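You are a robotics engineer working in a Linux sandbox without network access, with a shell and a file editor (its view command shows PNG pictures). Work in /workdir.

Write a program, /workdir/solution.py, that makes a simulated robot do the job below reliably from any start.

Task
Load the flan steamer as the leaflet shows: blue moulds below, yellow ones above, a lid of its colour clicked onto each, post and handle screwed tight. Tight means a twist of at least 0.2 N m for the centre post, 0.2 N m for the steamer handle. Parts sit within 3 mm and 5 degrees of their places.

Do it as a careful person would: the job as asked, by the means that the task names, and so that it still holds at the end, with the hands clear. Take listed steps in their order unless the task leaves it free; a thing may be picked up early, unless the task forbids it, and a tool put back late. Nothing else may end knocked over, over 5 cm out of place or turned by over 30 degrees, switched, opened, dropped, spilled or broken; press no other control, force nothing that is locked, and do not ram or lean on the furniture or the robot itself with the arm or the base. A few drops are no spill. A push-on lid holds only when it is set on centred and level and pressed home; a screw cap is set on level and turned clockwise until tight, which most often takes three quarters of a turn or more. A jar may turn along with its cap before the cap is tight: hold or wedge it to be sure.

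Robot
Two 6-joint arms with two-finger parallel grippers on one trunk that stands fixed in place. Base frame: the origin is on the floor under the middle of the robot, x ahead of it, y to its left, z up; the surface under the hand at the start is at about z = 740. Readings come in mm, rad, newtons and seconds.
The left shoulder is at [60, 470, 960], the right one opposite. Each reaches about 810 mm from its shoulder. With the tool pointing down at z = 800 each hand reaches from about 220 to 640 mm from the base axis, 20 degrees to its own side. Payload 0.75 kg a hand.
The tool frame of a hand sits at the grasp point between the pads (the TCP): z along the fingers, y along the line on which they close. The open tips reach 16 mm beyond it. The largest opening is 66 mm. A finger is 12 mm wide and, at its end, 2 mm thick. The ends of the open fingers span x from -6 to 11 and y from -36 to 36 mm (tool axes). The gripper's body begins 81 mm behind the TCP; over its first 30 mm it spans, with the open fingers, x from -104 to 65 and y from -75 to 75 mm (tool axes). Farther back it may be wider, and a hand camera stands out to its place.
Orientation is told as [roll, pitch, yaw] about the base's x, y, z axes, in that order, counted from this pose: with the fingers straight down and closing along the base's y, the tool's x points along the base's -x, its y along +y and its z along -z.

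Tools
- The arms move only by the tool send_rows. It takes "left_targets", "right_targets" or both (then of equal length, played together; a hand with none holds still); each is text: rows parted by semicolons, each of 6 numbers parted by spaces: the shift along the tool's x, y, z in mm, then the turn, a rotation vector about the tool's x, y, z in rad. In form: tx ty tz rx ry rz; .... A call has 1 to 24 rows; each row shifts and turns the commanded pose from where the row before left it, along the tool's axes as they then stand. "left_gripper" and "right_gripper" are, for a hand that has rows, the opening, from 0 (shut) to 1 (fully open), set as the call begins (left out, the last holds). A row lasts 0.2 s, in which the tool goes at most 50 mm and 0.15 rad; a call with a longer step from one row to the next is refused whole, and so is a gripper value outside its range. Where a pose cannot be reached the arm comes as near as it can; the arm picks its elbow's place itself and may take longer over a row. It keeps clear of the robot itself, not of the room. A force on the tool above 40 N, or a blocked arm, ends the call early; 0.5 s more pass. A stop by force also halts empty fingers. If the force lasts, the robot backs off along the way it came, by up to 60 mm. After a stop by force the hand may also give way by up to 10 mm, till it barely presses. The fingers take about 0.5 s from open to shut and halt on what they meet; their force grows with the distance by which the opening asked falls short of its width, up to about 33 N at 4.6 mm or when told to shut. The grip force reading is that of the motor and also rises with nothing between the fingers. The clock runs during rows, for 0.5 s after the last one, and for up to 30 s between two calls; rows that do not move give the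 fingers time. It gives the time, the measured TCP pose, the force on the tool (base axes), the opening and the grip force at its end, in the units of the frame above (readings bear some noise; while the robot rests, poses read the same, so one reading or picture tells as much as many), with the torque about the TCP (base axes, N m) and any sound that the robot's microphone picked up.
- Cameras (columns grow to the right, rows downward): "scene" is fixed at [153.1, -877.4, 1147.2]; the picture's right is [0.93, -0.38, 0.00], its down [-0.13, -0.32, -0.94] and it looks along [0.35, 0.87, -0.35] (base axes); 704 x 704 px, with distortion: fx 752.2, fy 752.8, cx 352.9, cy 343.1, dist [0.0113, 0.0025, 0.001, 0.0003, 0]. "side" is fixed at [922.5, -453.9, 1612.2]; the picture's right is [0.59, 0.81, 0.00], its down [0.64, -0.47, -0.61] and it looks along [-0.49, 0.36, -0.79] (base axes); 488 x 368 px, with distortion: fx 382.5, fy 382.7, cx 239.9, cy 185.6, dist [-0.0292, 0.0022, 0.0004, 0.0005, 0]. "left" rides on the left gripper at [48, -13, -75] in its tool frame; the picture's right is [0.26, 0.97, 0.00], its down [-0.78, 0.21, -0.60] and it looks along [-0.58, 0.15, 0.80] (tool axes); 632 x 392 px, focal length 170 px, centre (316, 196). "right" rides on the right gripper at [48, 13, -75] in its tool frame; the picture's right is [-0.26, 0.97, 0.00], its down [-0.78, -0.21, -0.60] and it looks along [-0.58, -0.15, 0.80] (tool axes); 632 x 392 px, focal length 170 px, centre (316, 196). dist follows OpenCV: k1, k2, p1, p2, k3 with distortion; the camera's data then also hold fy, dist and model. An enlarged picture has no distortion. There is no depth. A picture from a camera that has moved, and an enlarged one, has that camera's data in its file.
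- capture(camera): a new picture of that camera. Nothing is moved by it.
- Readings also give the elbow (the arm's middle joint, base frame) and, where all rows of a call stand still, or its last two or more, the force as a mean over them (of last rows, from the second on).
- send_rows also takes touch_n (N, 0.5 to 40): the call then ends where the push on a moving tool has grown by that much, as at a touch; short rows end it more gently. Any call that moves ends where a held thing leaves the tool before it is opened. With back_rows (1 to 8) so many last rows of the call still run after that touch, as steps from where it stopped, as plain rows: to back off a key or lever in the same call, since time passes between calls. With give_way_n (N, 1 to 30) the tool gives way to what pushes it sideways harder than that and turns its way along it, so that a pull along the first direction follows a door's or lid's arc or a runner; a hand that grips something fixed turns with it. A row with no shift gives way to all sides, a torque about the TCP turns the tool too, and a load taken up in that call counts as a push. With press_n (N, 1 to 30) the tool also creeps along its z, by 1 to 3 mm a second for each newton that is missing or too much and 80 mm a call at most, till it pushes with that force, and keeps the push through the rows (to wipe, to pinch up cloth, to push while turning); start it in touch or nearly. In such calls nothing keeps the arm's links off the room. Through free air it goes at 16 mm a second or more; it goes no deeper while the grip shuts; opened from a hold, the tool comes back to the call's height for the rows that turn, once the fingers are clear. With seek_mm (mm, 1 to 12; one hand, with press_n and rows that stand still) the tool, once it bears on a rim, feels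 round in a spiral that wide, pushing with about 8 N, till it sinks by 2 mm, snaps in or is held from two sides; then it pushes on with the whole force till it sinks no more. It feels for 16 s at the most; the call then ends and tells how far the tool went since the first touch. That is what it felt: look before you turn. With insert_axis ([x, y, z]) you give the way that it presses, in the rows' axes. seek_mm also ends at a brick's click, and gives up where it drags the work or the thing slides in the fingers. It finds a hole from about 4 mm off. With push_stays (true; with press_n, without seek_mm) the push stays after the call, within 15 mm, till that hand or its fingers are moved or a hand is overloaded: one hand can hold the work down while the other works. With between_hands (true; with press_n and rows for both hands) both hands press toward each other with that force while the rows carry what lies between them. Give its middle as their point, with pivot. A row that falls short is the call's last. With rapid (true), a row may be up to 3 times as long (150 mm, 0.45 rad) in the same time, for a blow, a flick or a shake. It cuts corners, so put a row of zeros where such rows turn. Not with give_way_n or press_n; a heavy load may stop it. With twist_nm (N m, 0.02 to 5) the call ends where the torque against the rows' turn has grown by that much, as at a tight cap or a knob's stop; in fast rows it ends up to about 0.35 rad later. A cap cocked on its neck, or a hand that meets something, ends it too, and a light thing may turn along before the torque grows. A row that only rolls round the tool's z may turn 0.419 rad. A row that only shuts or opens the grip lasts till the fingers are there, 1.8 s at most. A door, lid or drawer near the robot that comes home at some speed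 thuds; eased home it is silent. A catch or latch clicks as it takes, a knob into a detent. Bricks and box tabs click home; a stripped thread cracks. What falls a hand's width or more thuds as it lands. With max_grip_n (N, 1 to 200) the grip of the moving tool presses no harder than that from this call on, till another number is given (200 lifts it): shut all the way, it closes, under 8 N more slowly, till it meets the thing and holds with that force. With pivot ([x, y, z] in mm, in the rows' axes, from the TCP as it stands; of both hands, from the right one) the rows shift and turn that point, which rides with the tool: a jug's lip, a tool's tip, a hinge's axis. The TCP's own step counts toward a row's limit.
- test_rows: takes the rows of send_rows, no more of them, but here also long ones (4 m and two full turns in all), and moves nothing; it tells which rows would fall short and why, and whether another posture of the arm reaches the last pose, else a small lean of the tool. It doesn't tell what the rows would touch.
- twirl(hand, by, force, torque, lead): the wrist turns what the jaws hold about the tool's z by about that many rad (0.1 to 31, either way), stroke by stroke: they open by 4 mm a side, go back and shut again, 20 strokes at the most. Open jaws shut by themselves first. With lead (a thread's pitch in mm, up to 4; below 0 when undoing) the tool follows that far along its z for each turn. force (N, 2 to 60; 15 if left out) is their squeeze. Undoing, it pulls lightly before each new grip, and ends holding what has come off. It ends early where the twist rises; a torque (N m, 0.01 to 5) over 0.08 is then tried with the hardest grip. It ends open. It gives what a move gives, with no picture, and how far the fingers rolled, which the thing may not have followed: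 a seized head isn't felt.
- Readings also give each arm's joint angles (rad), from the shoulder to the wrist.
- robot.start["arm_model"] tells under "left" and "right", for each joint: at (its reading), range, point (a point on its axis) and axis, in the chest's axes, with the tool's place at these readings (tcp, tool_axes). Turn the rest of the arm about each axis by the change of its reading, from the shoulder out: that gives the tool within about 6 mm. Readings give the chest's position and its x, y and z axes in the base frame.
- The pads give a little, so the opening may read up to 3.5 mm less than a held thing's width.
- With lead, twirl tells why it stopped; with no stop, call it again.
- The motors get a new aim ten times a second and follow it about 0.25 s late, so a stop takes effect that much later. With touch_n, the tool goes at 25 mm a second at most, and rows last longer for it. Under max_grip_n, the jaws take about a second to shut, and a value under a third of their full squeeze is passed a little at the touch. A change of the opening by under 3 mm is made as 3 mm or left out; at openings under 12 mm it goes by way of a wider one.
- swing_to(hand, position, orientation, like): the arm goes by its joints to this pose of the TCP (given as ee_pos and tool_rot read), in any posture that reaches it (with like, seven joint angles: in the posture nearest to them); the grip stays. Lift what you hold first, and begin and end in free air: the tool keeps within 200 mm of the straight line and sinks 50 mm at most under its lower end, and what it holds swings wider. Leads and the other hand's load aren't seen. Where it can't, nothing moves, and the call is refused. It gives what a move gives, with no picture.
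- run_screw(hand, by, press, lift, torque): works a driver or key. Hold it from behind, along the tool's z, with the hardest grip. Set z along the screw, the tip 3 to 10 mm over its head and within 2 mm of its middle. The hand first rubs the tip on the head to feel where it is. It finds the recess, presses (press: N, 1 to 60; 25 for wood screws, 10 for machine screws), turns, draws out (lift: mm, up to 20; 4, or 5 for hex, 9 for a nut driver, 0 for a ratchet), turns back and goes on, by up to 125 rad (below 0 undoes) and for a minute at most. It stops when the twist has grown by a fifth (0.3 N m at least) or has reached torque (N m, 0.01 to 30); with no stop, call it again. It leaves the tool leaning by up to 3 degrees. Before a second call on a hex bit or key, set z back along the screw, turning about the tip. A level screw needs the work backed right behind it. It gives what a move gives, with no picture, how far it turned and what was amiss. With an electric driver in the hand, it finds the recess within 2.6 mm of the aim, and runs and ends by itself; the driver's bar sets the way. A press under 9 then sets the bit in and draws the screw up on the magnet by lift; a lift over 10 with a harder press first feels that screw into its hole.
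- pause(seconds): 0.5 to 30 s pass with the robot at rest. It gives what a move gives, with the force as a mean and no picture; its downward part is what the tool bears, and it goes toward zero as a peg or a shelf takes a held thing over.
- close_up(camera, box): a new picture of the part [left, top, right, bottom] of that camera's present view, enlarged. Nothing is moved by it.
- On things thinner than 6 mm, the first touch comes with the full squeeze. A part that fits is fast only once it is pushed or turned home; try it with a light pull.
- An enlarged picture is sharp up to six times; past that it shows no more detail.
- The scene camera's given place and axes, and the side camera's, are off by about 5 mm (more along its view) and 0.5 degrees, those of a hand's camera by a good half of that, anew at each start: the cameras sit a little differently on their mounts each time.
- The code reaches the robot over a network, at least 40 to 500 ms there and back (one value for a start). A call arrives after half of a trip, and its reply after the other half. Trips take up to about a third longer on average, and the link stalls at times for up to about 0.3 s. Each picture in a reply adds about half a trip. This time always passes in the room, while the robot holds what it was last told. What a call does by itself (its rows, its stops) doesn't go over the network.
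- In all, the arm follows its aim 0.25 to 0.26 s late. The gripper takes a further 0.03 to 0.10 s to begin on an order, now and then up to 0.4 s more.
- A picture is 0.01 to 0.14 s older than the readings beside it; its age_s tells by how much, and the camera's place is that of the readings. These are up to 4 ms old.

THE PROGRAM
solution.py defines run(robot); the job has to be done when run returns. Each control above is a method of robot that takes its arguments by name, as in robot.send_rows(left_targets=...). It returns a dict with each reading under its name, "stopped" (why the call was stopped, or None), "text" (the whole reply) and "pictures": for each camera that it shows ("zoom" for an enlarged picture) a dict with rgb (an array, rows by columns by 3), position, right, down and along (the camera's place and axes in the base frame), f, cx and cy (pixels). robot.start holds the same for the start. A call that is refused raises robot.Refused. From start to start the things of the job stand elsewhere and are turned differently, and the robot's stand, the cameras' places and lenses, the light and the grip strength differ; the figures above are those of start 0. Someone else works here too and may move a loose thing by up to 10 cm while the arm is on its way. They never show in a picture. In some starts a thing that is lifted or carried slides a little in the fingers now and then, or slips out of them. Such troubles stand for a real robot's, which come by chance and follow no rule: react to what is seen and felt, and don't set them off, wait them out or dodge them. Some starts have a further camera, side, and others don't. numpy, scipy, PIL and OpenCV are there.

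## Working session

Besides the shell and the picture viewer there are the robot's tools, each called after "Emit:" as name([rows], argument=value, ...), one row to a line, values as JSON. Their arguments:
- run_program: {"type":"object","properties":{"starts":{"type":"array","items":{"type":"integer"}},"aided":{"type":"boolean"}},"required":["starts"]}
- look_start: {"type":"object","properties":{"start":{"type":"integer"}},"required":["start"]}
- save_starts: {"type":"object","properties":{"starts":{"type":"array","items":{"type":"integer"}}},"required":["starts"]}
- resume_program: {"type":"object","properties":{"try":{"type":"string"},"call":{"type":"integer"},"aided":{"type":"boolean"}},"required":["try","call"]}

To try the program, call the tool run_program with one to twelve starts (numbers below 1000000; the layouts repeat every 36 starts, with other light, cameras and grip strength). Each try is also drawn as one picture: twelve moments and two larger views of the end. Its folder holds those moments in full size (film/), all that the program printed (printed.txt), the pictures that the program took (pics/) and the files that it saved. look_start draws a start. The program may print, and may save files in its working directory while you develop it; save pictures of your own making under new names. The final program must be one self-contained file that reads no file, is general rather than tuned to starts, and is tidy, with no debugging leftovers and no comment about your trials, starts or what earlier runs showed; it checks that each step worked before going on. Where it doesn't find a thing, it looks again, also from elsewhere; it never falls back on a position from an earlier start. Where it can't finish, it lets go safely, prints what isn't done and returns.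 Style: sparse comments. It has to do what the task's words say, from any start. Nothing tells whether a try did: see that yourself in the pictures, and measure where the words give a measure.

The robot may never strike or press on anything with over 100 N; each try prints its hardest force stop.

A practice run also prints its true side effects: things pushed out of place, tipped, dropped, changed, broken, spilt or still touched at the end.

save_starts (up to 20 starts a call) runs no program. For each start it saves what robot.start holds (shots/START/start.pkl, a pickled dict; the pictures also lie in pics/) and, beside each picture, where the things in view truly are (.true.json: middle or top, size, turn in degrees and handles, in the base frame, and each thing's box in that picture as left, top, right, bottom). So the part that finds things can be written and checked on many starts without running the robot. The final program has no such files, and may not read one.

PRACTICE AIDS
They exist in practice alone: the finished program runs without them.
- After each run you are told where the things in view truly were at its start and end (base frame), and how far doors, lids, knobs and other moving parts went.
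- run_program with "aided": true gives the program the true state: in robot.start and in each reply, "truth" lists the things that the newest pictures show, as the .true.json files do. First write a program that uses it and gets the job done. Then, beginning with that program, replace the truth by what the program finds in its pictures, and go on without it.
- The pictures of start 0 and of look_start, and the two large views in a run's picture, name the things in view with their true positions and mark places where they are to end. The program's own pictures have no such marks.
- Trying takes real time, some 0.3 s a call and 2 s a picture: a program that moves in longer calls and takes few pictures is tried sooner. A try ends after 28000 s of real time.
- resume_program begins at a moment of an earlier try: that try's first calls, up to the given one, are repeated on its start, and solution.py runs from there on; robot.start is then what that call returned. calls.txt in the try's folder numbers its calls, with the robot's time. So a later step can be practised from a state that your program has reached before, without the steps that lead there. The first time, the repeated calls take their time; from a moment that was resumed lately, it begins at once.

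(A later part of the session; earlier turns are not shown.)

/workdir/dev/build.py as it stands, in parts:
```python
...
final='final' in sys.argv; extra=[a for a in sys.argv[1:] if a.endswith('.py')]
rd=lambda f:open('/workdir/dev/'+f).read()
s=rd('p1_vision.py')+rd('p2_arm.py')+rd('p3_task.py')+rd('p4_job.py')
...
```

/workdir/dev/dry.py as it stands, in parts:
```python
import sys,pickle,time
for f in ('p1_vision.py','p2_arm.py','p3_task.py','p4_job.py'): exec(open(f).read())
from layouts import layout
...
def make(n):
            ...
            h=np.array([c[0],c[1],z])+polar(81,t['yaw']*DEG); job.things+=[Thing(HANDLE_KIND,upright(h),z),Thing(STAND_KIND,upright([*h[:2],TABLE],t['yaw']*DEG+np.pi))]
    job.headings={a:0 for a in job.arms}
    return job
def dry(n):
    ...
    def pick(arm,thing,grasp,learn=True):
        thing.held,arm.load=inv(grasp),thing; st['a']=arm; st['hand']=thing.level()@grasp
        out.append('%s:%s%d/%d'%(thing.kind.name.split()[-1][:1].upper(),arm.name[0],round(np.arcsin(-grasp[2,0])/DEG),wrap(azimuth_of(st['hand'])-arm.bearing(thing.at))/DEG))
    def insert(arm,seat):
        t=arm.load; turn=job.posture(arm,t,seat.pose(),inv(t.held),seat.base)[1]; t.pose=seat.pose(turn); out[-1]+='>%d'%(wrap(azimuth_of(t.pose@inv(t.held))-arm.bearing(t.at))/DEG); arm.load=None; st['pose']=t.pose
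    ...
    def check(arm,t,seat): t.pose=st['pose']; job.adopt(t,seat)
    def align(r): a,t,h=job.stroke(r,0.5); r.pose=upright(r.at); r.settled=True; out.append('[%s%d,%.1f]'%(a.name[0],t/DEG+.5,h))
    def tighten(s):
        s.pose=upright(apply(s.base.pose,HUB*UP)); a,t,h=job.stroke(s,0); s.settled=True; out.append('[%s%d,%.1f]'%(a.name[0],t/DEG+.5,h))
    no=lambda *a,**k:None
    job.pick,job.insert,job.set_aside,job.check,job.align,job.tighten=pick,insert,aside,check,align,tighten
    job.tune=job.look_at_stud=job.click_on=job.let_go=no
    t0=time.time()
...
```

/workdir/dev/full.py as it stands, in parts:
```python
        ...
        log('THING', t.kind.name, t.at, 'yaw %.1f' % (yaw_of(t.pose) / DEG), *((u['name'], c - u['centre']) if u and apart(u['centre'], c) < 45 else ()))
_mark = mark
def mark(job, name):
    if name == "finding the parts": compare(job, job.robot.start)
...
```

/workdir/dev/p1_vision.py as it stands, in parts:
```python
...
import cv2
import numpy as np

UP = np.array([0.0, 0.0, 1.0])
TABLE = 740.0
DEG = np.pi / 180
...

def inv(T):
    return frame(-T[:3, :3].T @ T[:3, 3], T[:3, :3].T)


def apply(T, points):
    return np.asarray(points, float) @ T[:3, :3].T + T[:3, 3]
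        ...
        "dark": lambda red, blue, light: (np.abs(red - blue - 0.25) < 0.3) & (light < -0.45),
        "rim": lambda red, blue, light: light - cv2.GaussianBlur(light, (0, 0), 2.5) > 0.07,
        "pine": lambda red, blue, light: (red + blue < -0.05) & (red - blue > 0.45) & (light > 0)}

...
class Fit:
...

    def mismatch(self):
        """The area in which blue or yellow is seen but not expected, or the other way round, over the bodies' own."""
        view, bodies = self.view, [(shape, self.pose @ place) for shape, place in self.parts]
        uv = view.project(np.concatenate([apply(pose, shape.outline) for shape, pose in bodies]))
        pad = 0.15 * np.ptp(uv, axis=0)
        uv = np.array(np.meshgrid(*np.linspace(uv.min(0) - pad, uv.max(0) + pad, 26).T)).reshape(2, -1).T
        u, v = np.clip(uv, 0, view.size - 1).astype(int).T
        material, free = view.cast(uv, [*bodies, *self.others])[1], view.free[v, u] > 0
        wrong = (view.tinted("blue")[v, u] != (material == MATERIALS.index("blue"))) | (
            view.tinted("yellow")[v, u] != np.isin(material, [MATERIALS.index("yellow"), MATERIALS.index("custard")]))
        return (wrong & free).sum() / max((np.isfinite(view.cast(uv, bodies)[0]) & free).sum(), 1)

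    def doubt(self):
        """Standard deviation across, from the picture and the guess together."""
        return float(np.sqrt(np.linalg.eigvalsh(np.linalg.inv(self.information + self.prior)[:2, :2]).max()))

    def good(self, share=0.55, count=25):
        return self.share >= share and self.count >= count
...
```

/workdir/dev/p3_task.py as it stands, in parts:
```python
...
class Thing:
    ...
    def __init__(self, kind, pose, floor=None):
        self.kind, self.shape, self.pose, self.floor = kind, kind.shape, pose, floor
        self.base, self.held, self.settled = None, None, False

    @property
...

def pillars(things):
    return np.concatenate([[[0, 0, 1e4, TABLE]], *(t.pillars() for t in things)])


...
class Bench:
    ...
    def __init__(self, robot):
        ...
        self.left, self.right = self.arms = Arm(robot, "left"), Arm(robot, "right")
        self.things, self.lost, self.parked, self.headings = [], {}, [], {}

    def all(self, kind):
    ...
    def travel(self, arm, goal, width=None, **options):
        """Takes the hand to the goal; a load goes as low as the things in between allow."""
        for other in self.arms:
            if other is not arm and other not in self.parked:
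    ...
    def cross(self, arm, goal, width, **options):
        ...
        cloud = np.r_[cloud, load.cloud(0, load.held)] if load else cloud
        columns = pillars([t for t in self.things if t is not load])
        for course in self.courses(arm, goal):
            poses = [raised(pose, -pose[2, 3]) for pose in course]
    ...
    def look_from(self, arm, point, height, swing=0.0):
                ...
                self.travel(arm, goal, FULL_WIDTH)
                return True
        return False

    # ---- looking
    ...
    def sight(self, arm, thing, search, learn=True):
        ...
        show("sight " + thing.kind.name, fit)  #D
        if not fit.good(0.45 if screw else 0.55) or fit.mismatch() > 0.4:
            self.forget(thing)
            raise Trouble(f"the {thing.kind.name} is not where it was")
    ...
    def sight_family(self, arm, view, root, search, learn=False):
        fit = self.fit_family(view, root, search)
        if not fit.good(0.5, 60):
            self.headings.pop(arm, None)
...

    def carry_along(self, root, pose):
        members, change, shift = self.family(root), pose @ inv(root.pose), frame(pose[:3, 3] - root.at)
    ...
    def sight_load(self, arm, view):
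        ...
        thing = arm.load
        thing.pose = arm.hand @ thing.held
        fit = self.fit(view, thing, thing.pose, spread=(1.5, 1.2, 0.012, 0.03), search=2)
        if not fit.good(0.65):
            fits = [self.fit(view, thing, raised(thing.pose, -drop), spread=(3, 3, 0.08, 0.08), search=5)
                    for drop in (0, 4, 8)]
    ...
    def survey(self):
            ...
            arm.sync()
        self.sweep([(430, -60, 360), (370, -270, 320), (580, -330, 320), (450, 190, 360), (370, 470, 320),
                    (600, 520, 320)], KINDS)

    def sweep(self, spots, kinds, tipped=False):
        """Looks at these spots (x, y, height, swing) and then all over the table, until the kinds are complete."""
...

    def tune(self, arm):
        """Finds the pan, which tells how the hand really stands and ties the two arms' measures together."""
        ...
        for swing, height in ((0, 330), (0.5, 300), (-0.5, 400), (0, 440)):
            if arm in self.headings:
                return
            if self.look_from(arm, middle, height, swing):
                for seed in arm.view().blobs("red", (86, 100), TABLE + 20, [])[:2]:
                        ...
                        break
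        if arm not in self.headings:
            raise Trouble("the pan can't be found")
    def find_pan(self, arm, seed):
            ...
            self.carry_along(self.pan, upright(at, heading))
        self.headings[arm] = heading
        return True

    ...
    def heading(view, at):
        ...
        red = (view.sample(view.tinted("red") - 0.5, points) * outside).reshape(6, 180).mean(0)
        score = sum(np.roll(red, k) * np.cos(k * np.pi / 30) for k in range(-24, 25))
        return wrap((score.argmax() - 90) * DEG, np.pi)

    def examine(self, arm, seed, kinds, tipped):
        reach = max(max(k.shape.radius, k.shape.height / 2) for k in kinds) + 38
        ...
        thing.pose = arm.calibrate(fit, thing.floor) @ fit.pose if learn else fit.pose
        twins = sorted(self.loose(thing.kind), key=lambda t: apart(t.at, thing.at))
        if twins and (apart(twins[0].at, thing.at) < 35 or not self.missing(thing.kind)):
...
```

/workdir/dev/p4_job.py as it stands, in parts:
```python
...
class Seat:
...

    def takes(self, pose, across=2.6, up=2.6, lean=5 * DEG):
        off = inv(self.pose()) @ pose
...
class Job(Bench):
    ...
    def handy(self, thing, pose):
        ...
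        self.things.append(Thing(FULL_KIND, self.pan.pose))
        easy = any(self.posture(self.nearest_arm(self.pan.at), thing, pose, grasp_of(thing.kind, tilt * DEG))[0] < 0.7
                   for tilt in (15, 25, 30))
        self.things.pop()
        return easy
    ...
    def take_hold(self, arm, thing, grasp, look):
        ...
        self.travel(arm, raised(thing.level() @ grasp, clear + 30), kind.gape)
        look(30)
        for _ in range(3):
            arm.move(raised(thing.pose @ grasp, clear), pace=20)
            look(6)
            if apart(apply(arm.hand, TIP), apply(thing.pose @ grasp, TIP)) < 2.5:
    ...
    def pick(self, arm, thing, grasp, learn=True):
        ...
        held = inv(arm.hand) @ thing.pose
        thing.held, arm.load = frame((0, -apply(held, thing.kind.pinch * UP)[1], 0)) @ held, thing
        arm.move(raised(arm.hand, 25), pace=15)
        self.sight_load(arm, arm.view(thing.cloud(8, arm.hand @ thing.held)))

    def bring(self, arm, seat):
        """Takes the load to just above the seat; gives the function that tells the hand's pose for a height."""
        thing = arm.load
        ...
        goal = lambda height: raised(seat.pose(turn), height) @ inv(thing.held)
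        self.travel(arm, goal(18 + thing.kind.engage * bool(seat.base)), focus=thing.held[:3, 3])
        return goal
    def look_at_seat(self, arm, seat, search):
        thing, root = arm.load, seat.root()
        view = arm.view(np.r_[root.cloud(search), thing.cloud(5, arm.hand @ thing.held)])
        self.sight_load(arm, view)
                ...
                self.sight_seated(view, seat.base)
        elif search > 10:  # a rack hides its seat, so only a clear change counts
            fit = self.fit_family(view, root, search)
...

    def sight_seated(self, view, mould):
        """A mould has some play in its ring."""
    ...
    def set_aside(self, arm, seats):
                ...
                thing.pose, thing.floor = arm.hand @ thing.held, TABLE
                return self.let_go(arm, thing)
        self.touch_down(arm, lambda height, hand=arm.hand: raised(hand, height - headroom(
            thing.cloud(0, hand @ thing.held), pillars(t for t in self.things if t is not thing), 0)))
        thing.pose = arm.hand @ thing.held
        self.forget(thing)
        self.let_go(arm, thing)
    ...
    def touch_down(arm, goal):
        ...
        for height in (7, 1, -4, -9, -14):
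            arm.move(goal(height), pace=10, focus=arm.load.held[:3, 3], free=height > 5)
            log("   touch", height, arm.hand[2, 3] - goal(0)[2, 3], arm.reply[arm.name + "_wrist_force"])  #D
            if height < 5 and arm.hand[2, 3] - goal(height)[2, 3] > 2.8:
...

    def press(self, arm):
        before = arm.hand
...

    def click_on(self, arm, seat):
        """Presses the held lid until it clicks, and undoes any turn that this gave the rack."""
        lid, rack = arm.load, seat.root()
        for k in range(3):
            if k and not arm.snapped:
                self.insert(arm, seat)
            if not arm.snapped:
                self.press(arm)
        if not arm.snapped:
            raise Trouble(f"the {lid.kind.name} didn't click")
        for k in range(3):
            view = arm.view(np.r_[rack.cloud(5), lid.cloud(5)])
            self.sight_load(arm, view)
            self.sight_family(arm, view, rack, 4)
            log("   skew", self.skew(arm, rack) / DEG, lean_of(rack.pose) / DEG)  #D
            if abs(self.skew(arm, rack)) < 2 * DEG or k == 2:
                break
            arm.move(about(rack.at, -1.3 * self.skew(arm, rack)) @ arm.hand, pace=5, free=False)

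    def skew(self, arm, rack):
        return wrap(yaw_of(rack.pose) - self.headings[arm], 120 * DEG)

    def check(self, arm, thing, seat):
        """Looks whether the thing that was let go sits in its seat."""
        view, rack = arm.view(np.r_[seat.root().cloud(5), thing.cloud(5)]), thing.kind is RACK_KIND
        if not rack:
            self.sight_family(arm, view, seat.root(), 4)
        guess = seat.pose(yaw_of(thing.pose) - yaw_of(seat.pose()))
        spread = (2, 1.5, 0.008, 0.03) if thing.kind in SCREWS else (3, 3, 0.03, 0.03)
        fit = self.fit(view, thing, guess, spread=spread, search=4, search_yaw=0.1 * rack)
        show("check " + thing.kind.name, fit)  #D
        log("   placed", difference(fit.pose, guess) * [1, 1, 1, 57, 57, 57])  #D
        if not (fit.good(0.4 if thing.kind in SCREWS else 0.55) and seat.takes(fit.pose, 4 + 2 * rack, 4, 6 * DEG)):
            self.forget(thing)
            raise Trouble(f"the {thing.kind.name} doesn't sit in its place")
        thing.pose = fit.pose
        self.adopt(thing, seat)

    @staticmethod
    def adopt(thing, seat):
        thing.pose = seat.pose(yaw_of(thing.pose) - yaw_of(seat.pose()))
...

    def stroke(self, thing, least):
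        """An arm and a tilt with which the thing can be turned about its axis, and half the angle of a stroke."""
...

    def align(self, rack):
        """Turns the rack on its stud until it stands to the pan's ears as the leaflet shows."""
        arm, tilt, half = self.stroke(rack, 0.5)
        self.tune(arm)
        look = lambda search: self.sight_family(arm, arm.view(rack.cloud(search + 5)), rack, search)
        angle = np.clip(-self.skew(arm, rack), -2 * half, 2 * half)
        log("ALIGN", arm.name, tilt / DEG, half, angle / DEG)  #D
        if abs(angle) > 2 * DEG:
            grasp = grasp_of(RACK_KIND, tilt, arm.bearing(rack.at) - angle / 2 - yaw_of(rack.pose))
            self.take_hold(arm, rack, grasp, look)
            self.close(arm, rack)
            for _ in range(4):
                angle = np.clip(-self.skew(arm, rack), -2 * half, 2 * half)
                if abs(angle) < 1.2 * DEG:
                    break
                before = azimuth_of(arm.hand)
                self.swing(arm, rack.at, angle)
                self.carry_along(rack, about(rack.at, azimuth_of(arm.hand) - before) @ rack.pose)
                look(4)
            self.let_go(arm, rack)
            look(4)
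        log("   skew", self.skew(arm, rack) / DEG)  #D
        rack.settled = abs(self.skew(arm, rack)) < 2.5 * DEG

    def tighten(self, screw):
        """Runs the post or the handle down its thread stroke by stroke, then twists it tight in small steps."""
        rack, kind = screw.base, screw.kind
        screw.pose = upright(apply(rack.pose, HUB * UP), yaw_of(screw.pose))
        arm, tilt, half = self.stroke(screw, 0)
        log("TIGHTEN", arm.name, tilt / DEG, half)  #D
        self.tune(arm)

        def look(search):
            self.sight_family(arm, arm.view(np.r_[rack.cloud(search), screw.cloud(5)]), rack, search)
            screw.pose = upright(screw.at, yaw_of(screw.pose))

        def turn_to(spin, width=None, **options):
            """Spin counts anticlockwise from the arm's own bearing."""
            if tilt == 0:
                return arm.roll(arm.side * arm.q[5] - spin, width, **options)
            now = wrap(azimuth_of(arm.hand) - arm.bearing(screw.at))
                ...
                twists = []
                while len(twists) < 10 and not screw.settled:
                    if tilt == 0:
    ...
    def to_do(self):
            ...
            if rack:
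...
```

```bash
cd /workdir/runs; for s in 0 1; do awk '/MARK/{exit} {print}' 020_start$s/log.txt | grep "found" | awk '{printf "%s%s:%s(%s %s %s) ", substr($3,1,1),substr($4,1,1),$5,$7,$8,$9}' | tr -d '[]|' | fold -w 220; echo; grep THING 020_start$s/log.txt | cut -c1-100; done
```

```text
r0:(504.5 -190.8 742.3) ym:0.91(301.6 -57.9 738.9) yl:0.31( 444.1 -354.8) bl:0.73( 570.5 -387.) bm:0.83(318.5 178.7 737.8) h0:(-5.8 754.1 lean) yl:0.93( 453.7 -356.) ym:0.92( 297.8 -245.4) bl:0.98( 308.2 -369.6) bm:0.80(
 312.7 -151.1) bl:0.71( 580.2 -377.7) r0:(309.9 743.5 lean) yl:0.90(471.3 482.7 740.8) bl:0.95(585.8 469.1 740.4) yl:0.89(343.8 582.7 740.3) ym:0.85(300.3 310.4 740.) bl:0.42( 574.1 -387.5) bm:0.79(367.6 409.7 741.) 
THING pan [447.1  67.3 740.4] yaw -4.0 steamer pan [  7.1 -12.7   0.9]
THING rack [ 505.  -186.8  741. ] yaw -38.6 flan rack [ -7.  -16.7   1. ]
THING yellow mould [300.4 -57.5 739.4] yaw 0.4 flan mould [-0.6 -4.4 -0.1]
THING blue mould [317.7 178.9 738.2] yaw 3.4 flan mould [11.8 -5.  -1.3]
THING handle [616.1  -5.8 754.1] yaw -8.8
THING post [631.2  72.6 752.6] yaw -8.3 centre post [  5.2 -21.3  -0.9]
THING stand [616.1  -5.8 740. ] yaw 80.0
THING yellow lid [ 453.6 -355.9  739.5] yaw 0.0 flan lid [ -6.5 -12.9  -0.1]
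THING yellow mould [ 297.7 -245.7  740.5] yaw -0.1 flan mould [-2.4 -5.8  1. ]
THING blue lid [ 307.7 -368.9  736.8] yaw 2.3 flan lid [-8.5 -5.8 -2.8]
THING blue mould [ 312.8 -151.2  740.4] yaw -0.1 flan mould [ 0.9 -6.2  0.9]
THING blue lid [ 579.5 -378.   737.2] yaw -0.3 flan lid [ -7.7 -10.   -2.4]
THING rack [515.6 310.1 742.7] yaw 0.1 flan rack [  5.7 -13.8   2.7]
THING yellow lid [470.  483.3 740.8] yaw 0.2 flan lid [  8.  -13.6   1.2]
THING blue lid [584.9 469.6 740.3] yaw 0.0 flan lid [  6.8 -13.4   0.7]
THING yellow lid [343.4 582.9 740.2] yaw 0.1 flan lid [  1.3 -15.1   0.7]
THING yellow mould [300.2 310.8 739.7] yaw -0.0 flan mould [ -0.9 -15.1   0.2]
THING blue mould [366.4 409.6 740.5] yaw 0.5 flan mould [  7.4 -11.4   1. ]
r0:(-59.5 742.6 lean) yl:0.90( 448.6 -218.) ym:0.85(330.5 -18.5 741.3) bl:0.89( 602.5 -271.8) h0:(459.8 -335.2 754.) h0:(-10.1 752.6 lean) r0:(350.3 -472.5 739.8) r0:(571.2 -422.6 741.9) bl:0.92( 334.6 -232.6) bm:0.73( 3
58.3 -110.6) h0:(415.4 -391.9 754.2) h0:(304.6 -364.6 754.5) r0:(561.6 -441.6 738.6) ym:0.91( 707.7 -213.1) h0:(525.9 -456.7 754.6) h0:(489.4 -458.3 753.1) r0:(429.5 743.9 lean) ym:0.95(345.1 378.1 738.2) bl:0.90(328.9 5
98.7 739.8) h0:(291.6 753.3 lean) yl:0.91(533.1 679.6 739.4) yl:0.88(711.1 472.7 738.5) p0:(714.8 754.2 lean) p0:(714.7 753.7 lean) p-:(677.6 754.3 lean) bm:-0.17(747.2 163.8 737.3) p0:(723.2 754.1 lean) p0:(282.9 752.1 
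lean) p0:(722.5 753.9 lean) h0:(160.3 754. ) bm:-0.03(763.6 195.9 733.) bm:0.76(319.4 500.4 739.5) bm:0.05(746.5 191.5 744.2) bl:0.00(753. 208.9 735.1) bm:0.83(299.5 269.3 741.7) 
THING pan [443.3 171.2 740.3] yaw 1.0 steamer pan [ 3.3 -8.8  0.8]
THING rack [507.2 -61.4 741.8] yaw -29.8 flan rack [ 4.3 -7.4  1.8]
THING yellow lid [ 447.6 -218.8  737.7] yaw 0.2 flan lid [ 9.4 -9.7 -1.8]
THING yellow mould [333.  -18.7 740.6] yaw -0.5 flan mould [  5.2 -11.8   1.1]
THING blue lid [ 602.9 -272.8  738.7] yaw -1.4 flan lid [10.9 -8.7 -0.9]
THING blue lid [ 334.8 -232.9  739.2] yaw -0.1 flan lid [ 4.7 -8.1 -0.3]
THING blue mould [ 358.6 -110.8  740.8] yaw 0.3 flan mould [ 2.6 -8.8  1.3]
THING yellow mould [ 707.6 -212.7  739.1] yaw 0.7 flan mould [ 1.6 -9.7 -0.4]
THING rack [522.5 428.2 742.4] yaw -6.3 flan rack [  0.5 -11.8   2.4]
THING yellow mould [346.2 377.6 738.9] yaw -0.0 flan mould [  1.3 -12.4  -0.6]
THING blue lid [328.8 598.9 739.9] yaw 0.1 flan lid [ -0.2 -12.1   0.3]
THING yellow lid [533.5 680.  739.7] yaw -0.2 flan lid [-1.4 -8.9  0.2]
THING yellow lid [711.  472.2 738.9] yaw 0.0 flan lid [ 0.  -8.  -0.6]
THING handle [656.8 160.3 754. ] yaw -0.0
THING post [612.2 231.8 754.7] yaw 0.0 centre post [  6.3 -12.1   1.2]
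THING stand [656.8 160.3 740. ] yaw 126.0
THING blue mould [319.3 501.1 739.8] yaw 0.3 flan mould [ -0.6 -12.7   0.3]
THING blue mould [299.2 268.5 740.8] yaw 0.3 flan mould [  3.3 -11.5   1.3]
```

```bash
cd /workdir/runs; awk '/MARK/{exit} {print}' 020_start1/log.txt | grep "found handle\|found post\|by stand\|found rack" | cut -c1-100; grep -h "found handle\|by stand" 020_start0/log.txt | cut -c1-100;  awk '/MARK.*call 272/,/MARK.*call 300/' 020_start1/log.txt | grep -v "TEXT\|^   slid\|  move" | cut -c1-150 | head -20
```

```text
  v003 found rack 0.94 | [503.6 -59.5 742.6] lean 0.9 yaw -29.0 sh 0.94 n 331
  v007 found handle 0.06 | [ 459.8 -335.2  754. ] lean 0.0 yaw -0.0 sh 0.07 n 63
  v008 found handle 0.09 | [245.2 -10.1 752.6] lean 0.1 yaw -0.0 sh 0.12 n 52
  v009 found rack 0.10 | [ 350.3 -472.5  739.8] lean 0.3 yaw -33.9 sh 0.10 n 247
  v010 found rack 0.08 | [ 571.2 -422.6  741.9] lean 0.5 yaw 54.9 sh 0.08 n 235
  v013 found handle 0.09 | [ 415.4 -391.9  754.2] lean 0.0 yaw 0.0 sh 0.09 n 76
  v014 found handle 0.07 | [ 304.6 -364.6  754.5] lean 0.0 yaw -0.0 sh 0.14 n 37
  v015 found rack 0.04 | [ 561.6 -441.6  738.6] lean 0.2 yaw -24.4 sh 0.04 n 331
  v017 found handle 0.06 | [ 525.9 -456.7  754.6] lean 0.1 yaw 0.0 sh 0.08 n 60
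  v018 found handle 0.05 | [ 489.4 -458.3  753.1] lean 0.2 yaw -0.1 sh 0.12 n 48
  v021 found rack 0.87 | [522.2 429.5 743.9] lean 0.4 yaw -6.4 sh 0.87 n 306
  v024 found handle 0.08 | [296.5 291.6 753.3] lean 0.7 yaw -0.0 sh 0.19 n 30
  v027 found post 0.04 | [418.6 714.8 754.2] lean 0.0 yaw 0.0 sh 0.04 n 150
  v028 found post 0.05 | [282.1 714.7 753.7] lean 0.1 yaw -0.0 sh 0.05 n 122
  v029 found post -0.15 | [499.7 677.6 754.3] lean 0.0 yaw -0.0 sh 0.07 n 183
  v031 found post 0.03 | [721.1 723.2 754.1] lean 0.0 yaw 0.0 sh 0.03 n 165
  v032 found post 0.12 | [754.4 282.9 752.1] lean 0.3 yaw 0.0 sh 0.21 n 74
  v033 found post 0.03 | [606.1 722.5 753.9] lean 0.0 yaw -0.0 sh 0.03 n 128
  v034 found handle 0.78 | [656.8 160.3 754. ] lean 0.2 yaw -0.0 sh 0.78 n 113
  v035 post by stand 0.46 | [612.2 231.8 754.7] lean 0.2 yaw 0.0 sh 0.72 n 158
  v008 found handle 0.67 | [616.1  -5.8 754.1] lean 0.4 yaw -8.8 sh 0.67 n 116
  v009 post by stand 0.46 | [631.2  72.6 752.6] lean 0.1 yaw -8.3 sh 0.79 n 109
MARK setting a blue lid in its place call 272 t 303.5 {'swing_to': (3, 3), 'send_rows': (138, 362), 'capture': (36, 44), 'close_up': (95, 104)}
TROUBLE the blue lid can't be taken where it lies
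  v139 pan | [445.3 170.8 736.7] lean 3.1 yaw 0.0 sh 0.60 n 221
  v140 pan | [446.6 167.4 740.4] lean 0.4 yaw -0.0 sh 0.62 n 229
heading 2.0
  v141 found blue lid 0.91 | [498.7 169.3 799.9] lean 0.8 yaw 12.4 sh 0.95 n 111
TRUTH pan(440.0 180.0 740.0 y-90.0 t0.0) mould(492.0 180.0 761.0 y-64.0 t0.0) mould(413.0 136.0 761.0 y-54.0 t0.0) mould(412.0 226.0 761.0 y155.0 t0.0
MARK setting a blue lid in its place call 281 t 340.8 {'swing_to': (4, 5), 'send_rows': (142, 391), 'capture': (38, 46), 'close_up': (97, 106)}
MOUNT blue lid [498.7 169.3 799.9] left tilt 15.0 [ 0.   0.  40.3]
  v142 sight blue lid | [498.9 169.3 797.7] lean 1.2 yaw 11.9 sh 0.62 n 143
  v143 sight blue lid | [499.2 169.8 798.6] lean 0.7 yaw 11.6 sh 0.65 n 182
gripped blue lid 14.9 28.4
  v144 held blue lid | [497.9 171.  823.2] lean 0.7 yaw 11.6 sh 0.97 n 127
  v145 held blue lid | [500.3 169.4 824.1] lean 1.2 yaw 13.2 sh 0.94 n 101
  v146 family rack 3 | [445.6 169.6 757.7] lean 0.4 yaw 1.2 sh 0.42 n 192
TROUBLE the steamer is not where it was
  v147 held blue lid | [497.4 171.1 866.7] lean 0.7 yaw 13.3 sh 0.98 n 126
  v148 held blue lid | [471.3 -43.6 780.1] lean 1.8 yaw -9.1 sh 0.95 n 131
   touch 7 39.39 [5.8, -2.2, 10.4]
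   touch 1 39.6 [-0.4, 6.2, 27.0]
```

```bash
cd /workdir/runs; python ../dev/mont.py /tmp/m.jpg 2 1.3 020_start0/v103.jpg 020_start0/v113.jpg 020_start1/v131.jpg 020_start1/v138.jpg; cat ../dev/dbg.py
```

```text
def overlay(fit, text='', im=None):
    v=fit.view
    if im is None:
        im=np.clip(v.rgb*1.15,0,255).astype(np.uint8)
        im[(v.free==0)&(np.indices(v.free.shape).sum(0)%6==0)]=(90,0,90)
    P,N,C=fit.edges()
    if len(P):
        uv=v.project(P); off=v.match(uv,N,C,3); sc=v.scale(P.mean(0))
        for (x,y),o,c in zip(uv,off,C):
            col=(255,0,0) if np.isnan(o) or abs(o)>max(1,0.3*sc) else (0,255,0) if c.any() else (0,255,255)
            cv2.rectangle(im,(int(x),int(y)),(int(x)+1,int(y)+1),col,-1)
    if text is not None:
        cv2.putText(im,'%s sh %.2f n %d d %.2f'%(text,fit.share,fit.count,fit.doubt()),(4,im.shape[0]-6),0,0.45,(255,255,0))
    return im
```

View /tmp/m.jpg

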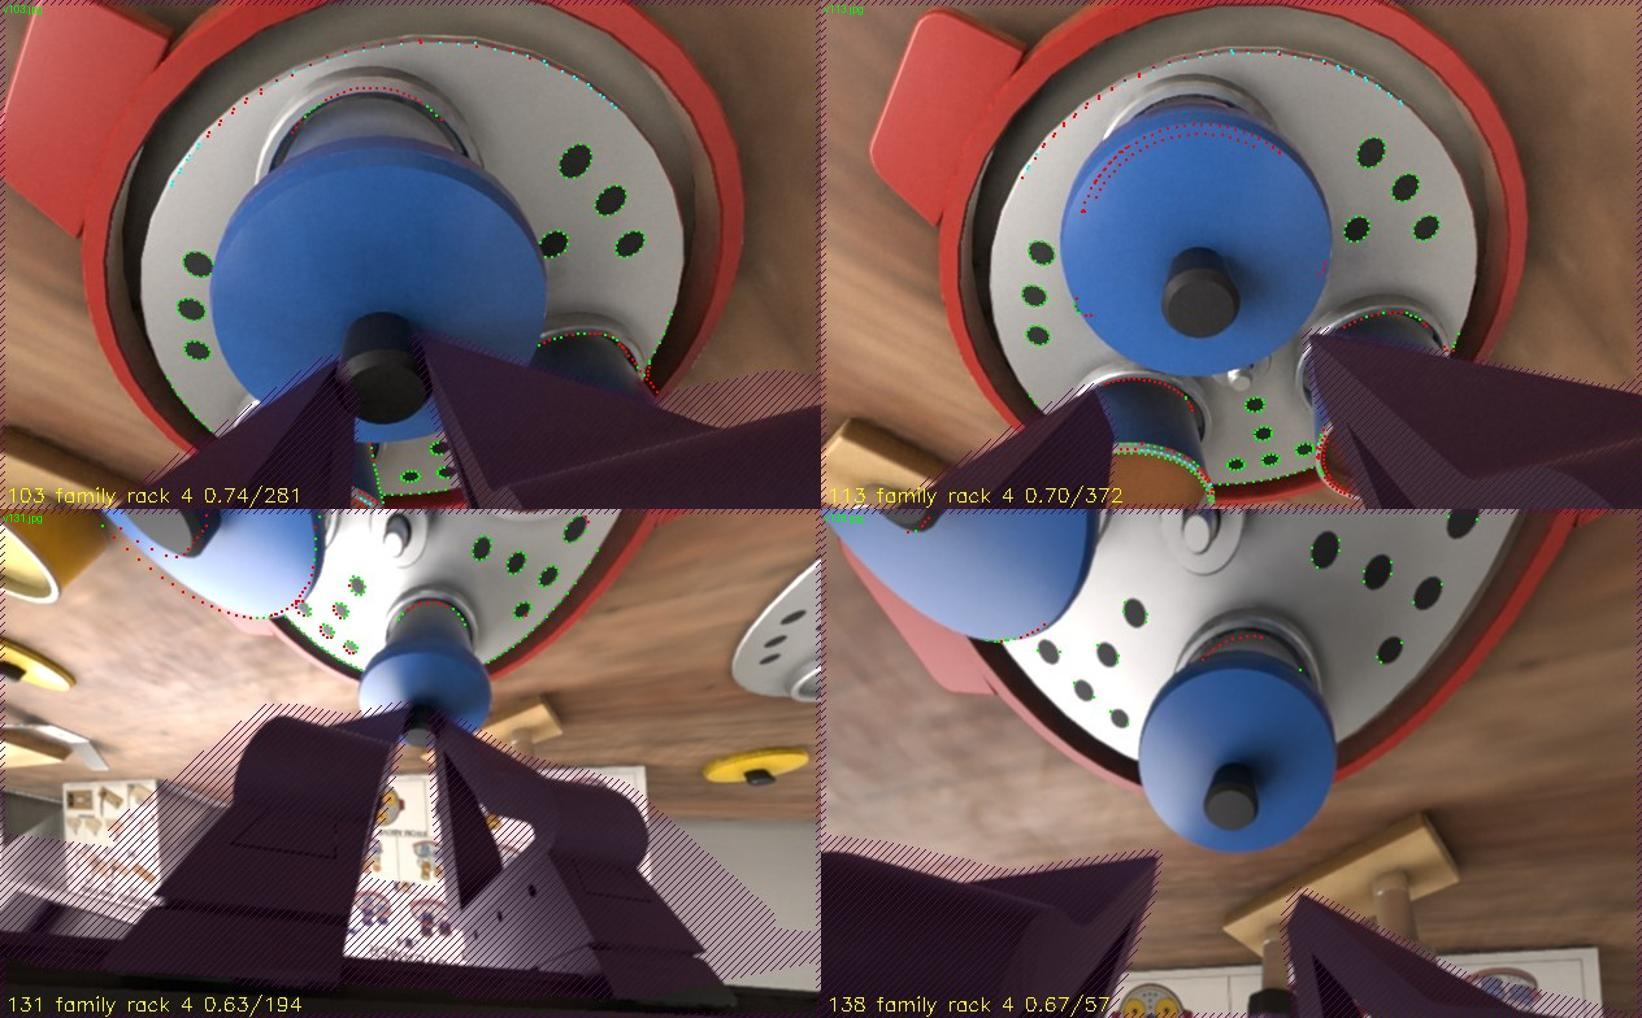

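```bash
cd /workdir/dev; python - <<'EOF'
import pickle,numpy as np
root,seen,*_=pickle.load(open('../runs/020_start1/state272.pkl','rb'))
for i,(c,d) in seen.items():
    if c=='Thing' and d['base'][0]=='obj':
        R=d['pose'][1][:3,:3]; print(d['kind'][1], np.abs(R@R.T-np.eye(3)).max())
EOF
cat > /tmp/e.py <<'EOF'
import sys; sys.path.insert(0,'/workdir/dev')
from ed import Ed
e=Ed('p1_vision.py')
e.sub('''def inv(T):
    return frame(-T[:3, :3].T @ T[:3, 3], T[:3, :3].T)


''','')
e.sub('''import numpy as np

''','''import numpy as np
from numpy.linalg import inv

''')
e.sub('''        "rim": lambda red, blue, light: light - cv2.GaussianBlur(light, (0, 0), 2.5) > 0.07,
''','''        "wood": lambda red, blue, light: np.hypot(red - 0.33, blue + 0.3) < 0.17,
''')
e.cut('    def mismatch(self):','    def doubt(','''    def mismatch(self):
        """The area in which blue or yellow is seen where it shouldn't be, or wood in its place, over the bodies' own."""
        view, bodies = self.view, [(shape, self.pose @ place) for shape, place in self.parts]
        uv = view.project(np.concatenate([apply(pose, shape.outline) for shape, pose in bodies]))
        pad = 0.15 * np.ptp(uv, axis=0)
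        uv = np.array(np.meshgrid(*np.linspace(uv.min(0) - pad, uv.max(0) + pad, 26).T)).reshape(2, -1).T
        u, v = np.clip(uv, 0, view.size - 1).astype(int).T
        material, free = np.array(MATERIALS)[view.cast(uv, [*bodies, *self.others])[1]], view.free[v, u] > 0
        wrong = (view.tinted("blue")[v, u] & (material != "blue")
                 | view.tinted("yellow")[v, u] & ~np.isin(material, ["yellow", "custard"])
                 | view.tinted("wood")[v, u] & np.isin(material, ["blue", "yellow"]))
        return (wrong & free).sum() / max((np.isfinite(view.cast(uv, bodies)[0]) & free).sum(), 1)

''')
e.cut('    def doubt(self):','    def good(','')
e.save()
e=Ed('dbg.py'); e.sub("'%s sh %.2f n %d d %.2f'%(text,fit.share,fit.count,fit.doubt())","'%s sh %.2f n %d'%(text,fit.share,fit.count)").save()

e=Ed('p3_task.py')
e.sub('''        self.things, self.lost, self.parked, self.headings = [], {}, [], {}
''','''        self.things, self.lost, self.parked, self.lookouts = [], {}, [], {}
''')
e.sub('''        """Takes the hand to the goal; a load goes as low as the things in between allow."""
''','''        """Takes the hand to the goal, over all that stands or might have been put in between."""
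''')
e.sub('''        columns = pillars([t for t in self.things if t is not load])
''','''        columns = pillars([t for t in self.things if t is not load], TABLE + MOULD_HEIGHT - 2)
''')
e.sub('''def pillars(things):
    return np.concatenate([[[0, 0, 1e4, TABLE]], *(t.pillars() for t in things)])
''','''def pillars(things, floor=TABLE):
    return np.concatenate([[[0, 0, 1e4, floor]], *(t.pillars() for t in things)])
''')
e.sub('''        if not fit.good(0.45 if screw else 0.55) or fit.mismatch() > 0.4:
''','''        if not fit.good(0.45 if screw else 0.55) or fit.share < 0.8 and fit.mismatch() > 0.4:
''')
e.cut('        if not fit.good(0.5, 60):','    def carry_along','''        if fit.good(0.5, 40):
            self.carry_along(root, arm.calibrate(fit, root.floor) @ fit.pose if learn else fit.pose)
        elif search > 5 or fit.count > 40 and fit.share < 0.35:
            self.lookouts.pop(arm, None)
            raise Trouble("the steamer is not where it was")

''')
e.cut('''        self.sweep([(430, -60, 360)''','    def sweep(','''        self.sweep([(550, 130, 320), (400, 250, 330), (370, 500, 320), (600, 520, 320), (450, -90, 340),
                    (370, -270, 320), (580, -330, 320)], KINDS)

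''')
e.sub('''    def tune(self, arm):''','''    def review(self, arm):
        """Looks whether a mould or a lid has come to lie near the hand since the table was last seen."""
        wide, point, count = arm.view(), arm.hand[:3, 3], len(self.things)
        for hue, radii, height, kinds in SIGNS[1:3]:
            for seed in wide.blobs(hue, radii, TABLE + height, [t.cloud(15) for t in self.things])[:3]:
                if apart(seed, point) < 170 and apart(seed, self.nearest_arm(seed).shoulder) < ARM_SPAN:
                    self.examine(arm, seed, kinds, False)
        if len(self.things) > count:
            raise Trouble(f"a {self.things[-1].kind.name} has been moved")

    def tune(self, arm):''')
e.sub('''            if arm in self.headings:
                return
''','''            if arm in self.lookouts:
                return
''')
e.sub('''        if arm not in self.headings:''','''        if arm not in self.lookouts:''')
e.sub('''        self.headings[arm] = heading
''','''        self.lookouts[arm] = arm.hand, heading
''')
e.cut('''        twins = sorted(self.loose(thing.kind)''','''        return True

    def recognise''','''        self.things = [t for t in self.things if t not in self.loose(thing.kind) or apart(t.at, thing.at) > 35] + [thing]
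''')
e.sub('''        score = sum(np.roll(red, k) * np.cos(k * np.pi / 30) for k in range(-24, 25))
        return wrap((score.argmax() - 90) * DEG, np.pi)
''','''        score = sum(np.roll(red, k) * np.cos(k * np.pi / 30) for k in range(-24, 25))
        before, peak, after = np.roll(score, 1 - score.argmax())[:3]
        return wrap((score.argmax() - 90 + (after - before) / (4 * peak - 2 * before - 2 * after + 1e-9)) * DEG, np.pi)
''')
e.save()

e=Ed('p4_job.py')
e.sub('''        easy = any(self.posture(self.nearest_arm(self.pan.at), thing, pose, grasp_of(thing.kind, tilt * DEG))[0] < 0.7
                   for tilt in (15, 25, 30))
''','''        arm = self.nearest_arm(self.pan.at)
        easy = all(any(self.posture(arm, thing, frame(polar(extra, arm.bearing(pose[:3, 3]))) @ pose,
                                    grasp_of(thing.kind, tilt * DEG))[0] < 0.8 for tilt in (15, 25, 35))
                   for extra in (20, 0))
''')
e.sub('''        look(30)
        for _ in range(3):''','''        look(30)
        if thing.base is None:
            self.review(arm)
        for _ in range(3):''')
e.sub('''        thing.held, arm.load = frame((0, -apply(held, thing.kind.pinch * UP)[1], 0)) @ held, thing
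''','''        thing.held = frame((0, -apply(held, thing.kind.pinch * UP)[1], 0)) @ held
        arm.load, thing.floor = thing, None
''')
e.sub('''goal(18 + thing.kind.engage * bool(seat.base))''','''goal(18 + thing.kind.engage if seat.base else 55)''')
e.cut('''        view = arm.view(np.r_[root.cloud(search), thing''','''        elif search > 10''','''        view = arm.view(np.r_[seat.surroundings(search), thing.cloud(5, arm.hand @ thing.held)])
        self.sight_load(arm, view)
        if thing.kind is not RACK_KIND:
            self.sight_family(arm, view, root, search)
''')
e.cut('    def sight_seated(','    def insert(','')
e.sub('''    def takes(self, pose''','''    def surroundings(self, margin):
        root, spot = self.root(), self.pose()[:3, 3]
        points = apply(root.pose, block((-84, -84, 0), (84, 84, 0), 14))
        return points[(np.hypot(*(points - spot).T[:2]) < 72 + margin) & (np.hypot(*(points - root.at).T[:2]) < 85 + margin)]

    def takes(self, pose''')
e.sub('''                self.sight_load(arm, arm.view(thing.cloud(8, arm.hand @ thing.held)))
                self.touch_down(arm, goal)
''','''                self.sight_load(arm, arm.view(thing.cloud(8, arm.hand @ thing.held)))
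                self.review(arm)
                self.touch_down(arm, goal)
''')
e.sub('''            arm.move(goal(height), pace=10, focus=arm.load.held[:3, 3], free=height > 5)
''','''            arm.move(goal(height), pace=12, focus=arm.load.held[:3, 3], free=height > 5)
''')
e.sub('''        thing.pose = arm.hand @ thing.held
        self.let_go(arm, thing)
        self.check(arm, thing, seat)
''','''            return self.let_go(arm, thing)
        thing.pose = arm.hand @ thing.held
        self.let_go(arm, thing)
        self.check(arm, thing, seat)
''')
e.cut('    def press(self, arm):','    def stroke(','''    def click_on(self, arm, seat):
        """Presses the held lid until it clicks."""
        lid = arm.load
        for attempt in range(3):
            if attempt:
                self.insert(arm, seat)
            before = arm.hand
            try:
                for force in (8, 15, 21, 26, 30, 33):
                    if not arm.snapped:
                        arm.push(-force * UP, lid.kind.pad)
                        log("   press", force, arm.hand[:3, 3] - before[:3, 3], arm.reply[arm.name + "_wrist_force"], arm.snapped)  #D
            except Stopped:
                arm.sync()
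                arm.move(before, pace=8, free=False)
            finally:
                if arm.snapped:
                    arm.load = None
                    self.adopt(lid, seat)
            arm.push(-2 * UP, lid.kind.pad)
            if arm.snapped:
                return self.adopt(lid, seat)
        raise Trouble(f"the {lid.kind.name} didn't click")

    def check(self, arm, thing, seat):
        """Looks whether the thing that was let go sits in its seat."""
        view, rack = arm.view(np.r_[seat.surroundings(12), thing.cloud(5)]), thing.kind is RACK_KIND
        if not rack:
            self.sight_family(arm, view, seat.root(), 4)
        guess = seat.pose(yaw_of(thing.pose) - yaw_of(seat.pose()))
        spread = (2, 1.5, 0.008, 0.03) if thing.kind in SCREWS else (3, 3, 0.03, 0.03)
        fit = self.fit(view, thing, guess, spread=spread, search=4, search_yaw=0.1 * rack)
        show("check " + thing.kind.name, fit)  #D
        log("   placed", difference(fit.pose, guess) * [1, 1, 1, 57, 57, 57])  #D
        if not (fit.good(0.4 if thing.kind in SCREWS else 0.55) and seat.takes(fit.pose, 4 + 2 * rack, 4, 6 * DEG)):
            self.forget(thing)
            raise Trouble(f"the {thing.kind.name} doesn't sit in its place")
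        thing.pose = fit.pose
        self.adopt(thing, seat)

    @staticmethod
    def adopt(thing, seat):
        """Counts the thing as a part of the steamer; a mould has some play in its ring."""
        pose = seat.pose(yaw_of(thing.pose) - yaw_of(seat.pose()))
        play = (thing.at - pose[:3, 3]) * [1, 1, 0] * (thing.kind in MOULD_KINDS.values())
        sunk = (LID_REST - LID_HOME) * UP * (thing.kind in LID_KINDS.values())
        thing.pose = frame(play / max(np.linalg.norm(play) / 1.3, 1) - sunk) @ pose
        thing.base, thing.floor = seat.base, None
        if thing.kind is RACK_KIND:
            thing.floor = TABLE + BOSS + (HUB + POST_HEAD) * (seat.base.kind is POST_KIND)

''')
e.cut('    def align(self, rack):','    def tighten(','''    def align(self, rack):
        """Turns the rack on its stud, by its hub or by a lid's knob, to stand to the pan's ears as the leaflet shows."""
        arm = self.nearest_arm(rack.at)
        self.tune(arm)
        lookout, heading = self.lookouts[arm]
        self.travel(arm, lookout, FULL_WIDTH)
        self.sight_family(arm, arm.view(rack.cloud(25)), rack, 20)
        angle, members = wrap(heading - yaw_of(rack.pose), 120 * DEG), self.family(rack)
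        log("ALIGN", angle / DEG, rack.trims)  #D
        if abs(angle) < min(1.8 + 0.8 * rack.trims, 4) * DEG:
            rack.aligned_with, rack.trims = len(members), 0
            return
        rack.trims += 1
        if rack.trims > 6:
            raise Trouble("the rack can't be turned into its place")
        knobs = [t for t in members if t.kind in LID_KINDS.values()]
        if knobs:
            thing = min(knobs, key=lambda t: apart(t.at, arm.shoulder))
            tilt, (_, turn) = min(((tilt, self.posture(arm, thing, thing.pose, grasp_of(thing.kind, tilt), thing.base))
                                   for tilt in TILTS[:8]), key=lambda option: option[1][0])
            if turn is None:
                raise Trouble("no hand can turn the rack")
            angle = np.clip(angle, -0.3, 0.3)
        else:
            thing, (arm, tilt, half) = rack, self.stroke(rack, 0.5)
            angle = np.clip(angle, -2 * half, 2 * half)
            turn = arm.bearing(rack.at) - angle / 2 - yaw_of(rack.pose)
        look = lambda search: self.sight_family(arm, arm.view(rack.cloud(search + 5)), rack, search)
        self.take_hold(arm, thing, grasp_of(thing.kind, tilt, turn), look)
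        goal = yaw_of(rack.pose) + angle
        self.close(arm, thing)
        for _ in range(4):
            self.swing(arm, rack.at, angle)
            self.carry_along(rack, about(rack.at, angle * (abs(angle) > 0.07)) @ rack.pose)
            look(4)
            angle = wrap(goal - yaw_of(rack.pose))
            log("   left to turn", angle / DEG)  #D
            if abs(angle) < 0.9 * DEG:
                break
        self.let_go(arm, thing)

''')
e.cut('''            if rack and not rack.settled:''','''            free = [seat''','''            if rack:
                seats = [Seat(MOULD_KINDS[colour], rack, ring) for ring in RINGS]
                if all(map(self.sitter, seats)):
                    seats = [Seat(LID_KINDS[colour], self.sitter(seat), LID_REST * UP) for seat in seats]
                if all(map(self.sitter, seats)):
                    seats = [Seat(screw_kind, rack, (HUB + THREAD) * UP)]
                if rack.aligned_with < len(self.family(rack)) in (1, 7):
                    return "turning the rack", self.align, rack
''')
e.sub('''            if not base.settled:''','''            if not base.tight:''')
e.s=e.s.replace('screw.settled','screw.tight')
e.save()
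Ed('p3_task.py').sub('''        self.base, self.held, self.settled = None, None, False
''','''        self.base, self.held, self.tight = None, None, False
        self.aligned_with, self.trims = 0, 0
''').save()
e=Ed('dry.py')
e.sub("job.headings={a:0 for a in job.arms}","pass")
e.sub("def align(r): a,t,h=job.stroke(r,0.5); r.pose=upright(r.at); r.settled=True; out","def align(r):\n        r.aligned_with=len(job.family(r))\n        if r.aligned_with>1: return\n        a,t,h=job.stroke(r,0.5); r.pose=upright(r.at); out")
e.sub("s.settled=True","s.tight=True")
e.sub("job.tune=job.look_at_stud=job.click_on=job.let_go=no","job.tune=job.look_at_stud=job.let_go=no; job.click_on=lambda arm,seat: check(arm,st['t'],seat)")
e.sub("st['a']=arm;","st['t']=thing; thing.floor=None;")
e.save()
EOF
python /tmp/e.py && python build.py full.py && grep -n "settled\|headings\|skew" p*.py;  (timeout 550 python dry.py 0 1 2 3 4 5 6 7 8 9 > /tmp/d1 & timeout 550 python dry.py 10 11 12 13 14 15 16 17 18 19 > /tmp/d2; wait); cat /tmp/d1 /tmp/d2 | grep -o "^[0-9]* [0-9]*s\|[A-Z]:[lr][0-9]*/[-0-9]*>T([-0-9,]*)\|FAIL.*" | tr '\n' ' ' | fold -w 200
```

```text
rack 0.00291723185905135
blue lid 0.00291723185905135
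blue mould 0.00291723185905135
blue mould 0.00291723185905135
blue mould 0.00291723185905135
1826 lines
p1_vision.py:20:    skew = np.array([R[2, 1] - R[1, 2], R[0, 2] - R[2, 0], R[1, 0] - R[0, 1]]) / 2
p1_vision.py:21:    sine, cosine = np.linalg.norm(skew), (np.trace(R) - 1) / 2
p1_vision.py:23:        return skew if cosine > 0 else cv2.Rodrigues(np.ascontiguousarray(R))[0].ravel()
p1_vision.py:24:    return skew / sine * np.arctan2(sine, cosine)
0 7s H:l40/0>T(384,-104) L:r15/2>T(300,-164) L:r5/2>T(300,-45) 1 6s L:r15/-1>T(480,-57) L:r15/0>T(372,-104) L:r10/-2>T(300,-9) 2 8s M:r15/1>T(300,-9) H:l35/0>T(384,-104) L:r15/0>T(300,-164) L:r5/-1>T(
300,-45) 3 6s H:l35/0>T(456,-69) L:r15/0>T(360,-128) L:r15/0>T(312,-21) 4 10s L:l40/-1>T(528,2) H:l25/-2>T(540,2) L:r15/2>T(420,-93) L:r10/-1>T(324,-164) 5 8s H:l40/0>T(408,-116) L:r15/0>T(312,-164) L
:r10/6>T(300,-45) 6 6s H:l30/1>T(600,204) L:r15/0>T(396,-128) L:r5/0>T(300,-57) 7 7s H:l35/-1>T(408,-116) L:r10/1>T(312,-164) 8 7s H:l30/0>T(564,204) L:r15/1>T(384,-128) L:r10/0>T(300,-45) 9 21s H:l55
/-8>T(360,-81) L:r15/-2>T(300,-164) L:r10/0>T(300,13) 10 10s R:r15/0>T(456,-57) M:r15/1>T(312,-164) H:l20/0>T(600,322) L:r15/0>T(420,-104) L:r15/0>T(312,-164) 11 9s M:r15/0>T(300,-164) H:l40/1>T(384,-
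104) L:r15/-1>T(300,-164) L:r10/0>T(300,-45) 12 7s H:l40/-2>T(384,-104) L:r15/1>T(300,-164) L:r15/0>T(300,-45) 13 7s M:r10/0>T(300,-57) H:l35/0>T(564,192) L:r10/1>T(324,-164) L:r15/1>T(300,-45) 14 9s 
M:r15/1>T(372,-128) H:l30/0>T(384,-104) L:r15/0>T(300,-164) L:r10/0>T(300,-45) 15 7s M:r15/-1>T(312,-164) H:l35/0>T(588,192) L:r15/0>T(384,-128) 16 8s M:r15/0>T(300,-152) H:l40/0>T(408,-116) L:r15/0>T
(312,-164) L:r10/-11>T(300,-45) 17 8s M:r15/-2>T(300,-140) H:l35/-1>T(408,-116) L:r15/-2>T(312,-164) L:r5/-1>T(300,-45) 18 37s M:r10/0>T(300,-9) H:l35/-1>T(408,-116) L:r5/2>T(300,-81) L:r15/0>T(300,-1
64) 19 7s H:l35/0>T(456,-69) L:r15/0>T(360,-128) L:r5/1>T(300,-21) 
```

```bash
cd /workdir/dev; python - <<'EOF'
from ed import Ed
Ed('full.py').sub('_mark = mark\n','''_log, TROUBLES = log, []
def log(*a, **k):
    _log(*a, **k)
    if a[0] == "TROUBLE":
        TROUBLES.append(str(a[1])[:28])
        if TROUBLES[-6:].count(TROUBLES[-1]) >= 4 and "slipped" not in TROUBLES[-1] + str(a[1]): raise SystemExit
_mark = mark
''').save()
EOF
python build.py full.py
```

```text
1832 lines
```

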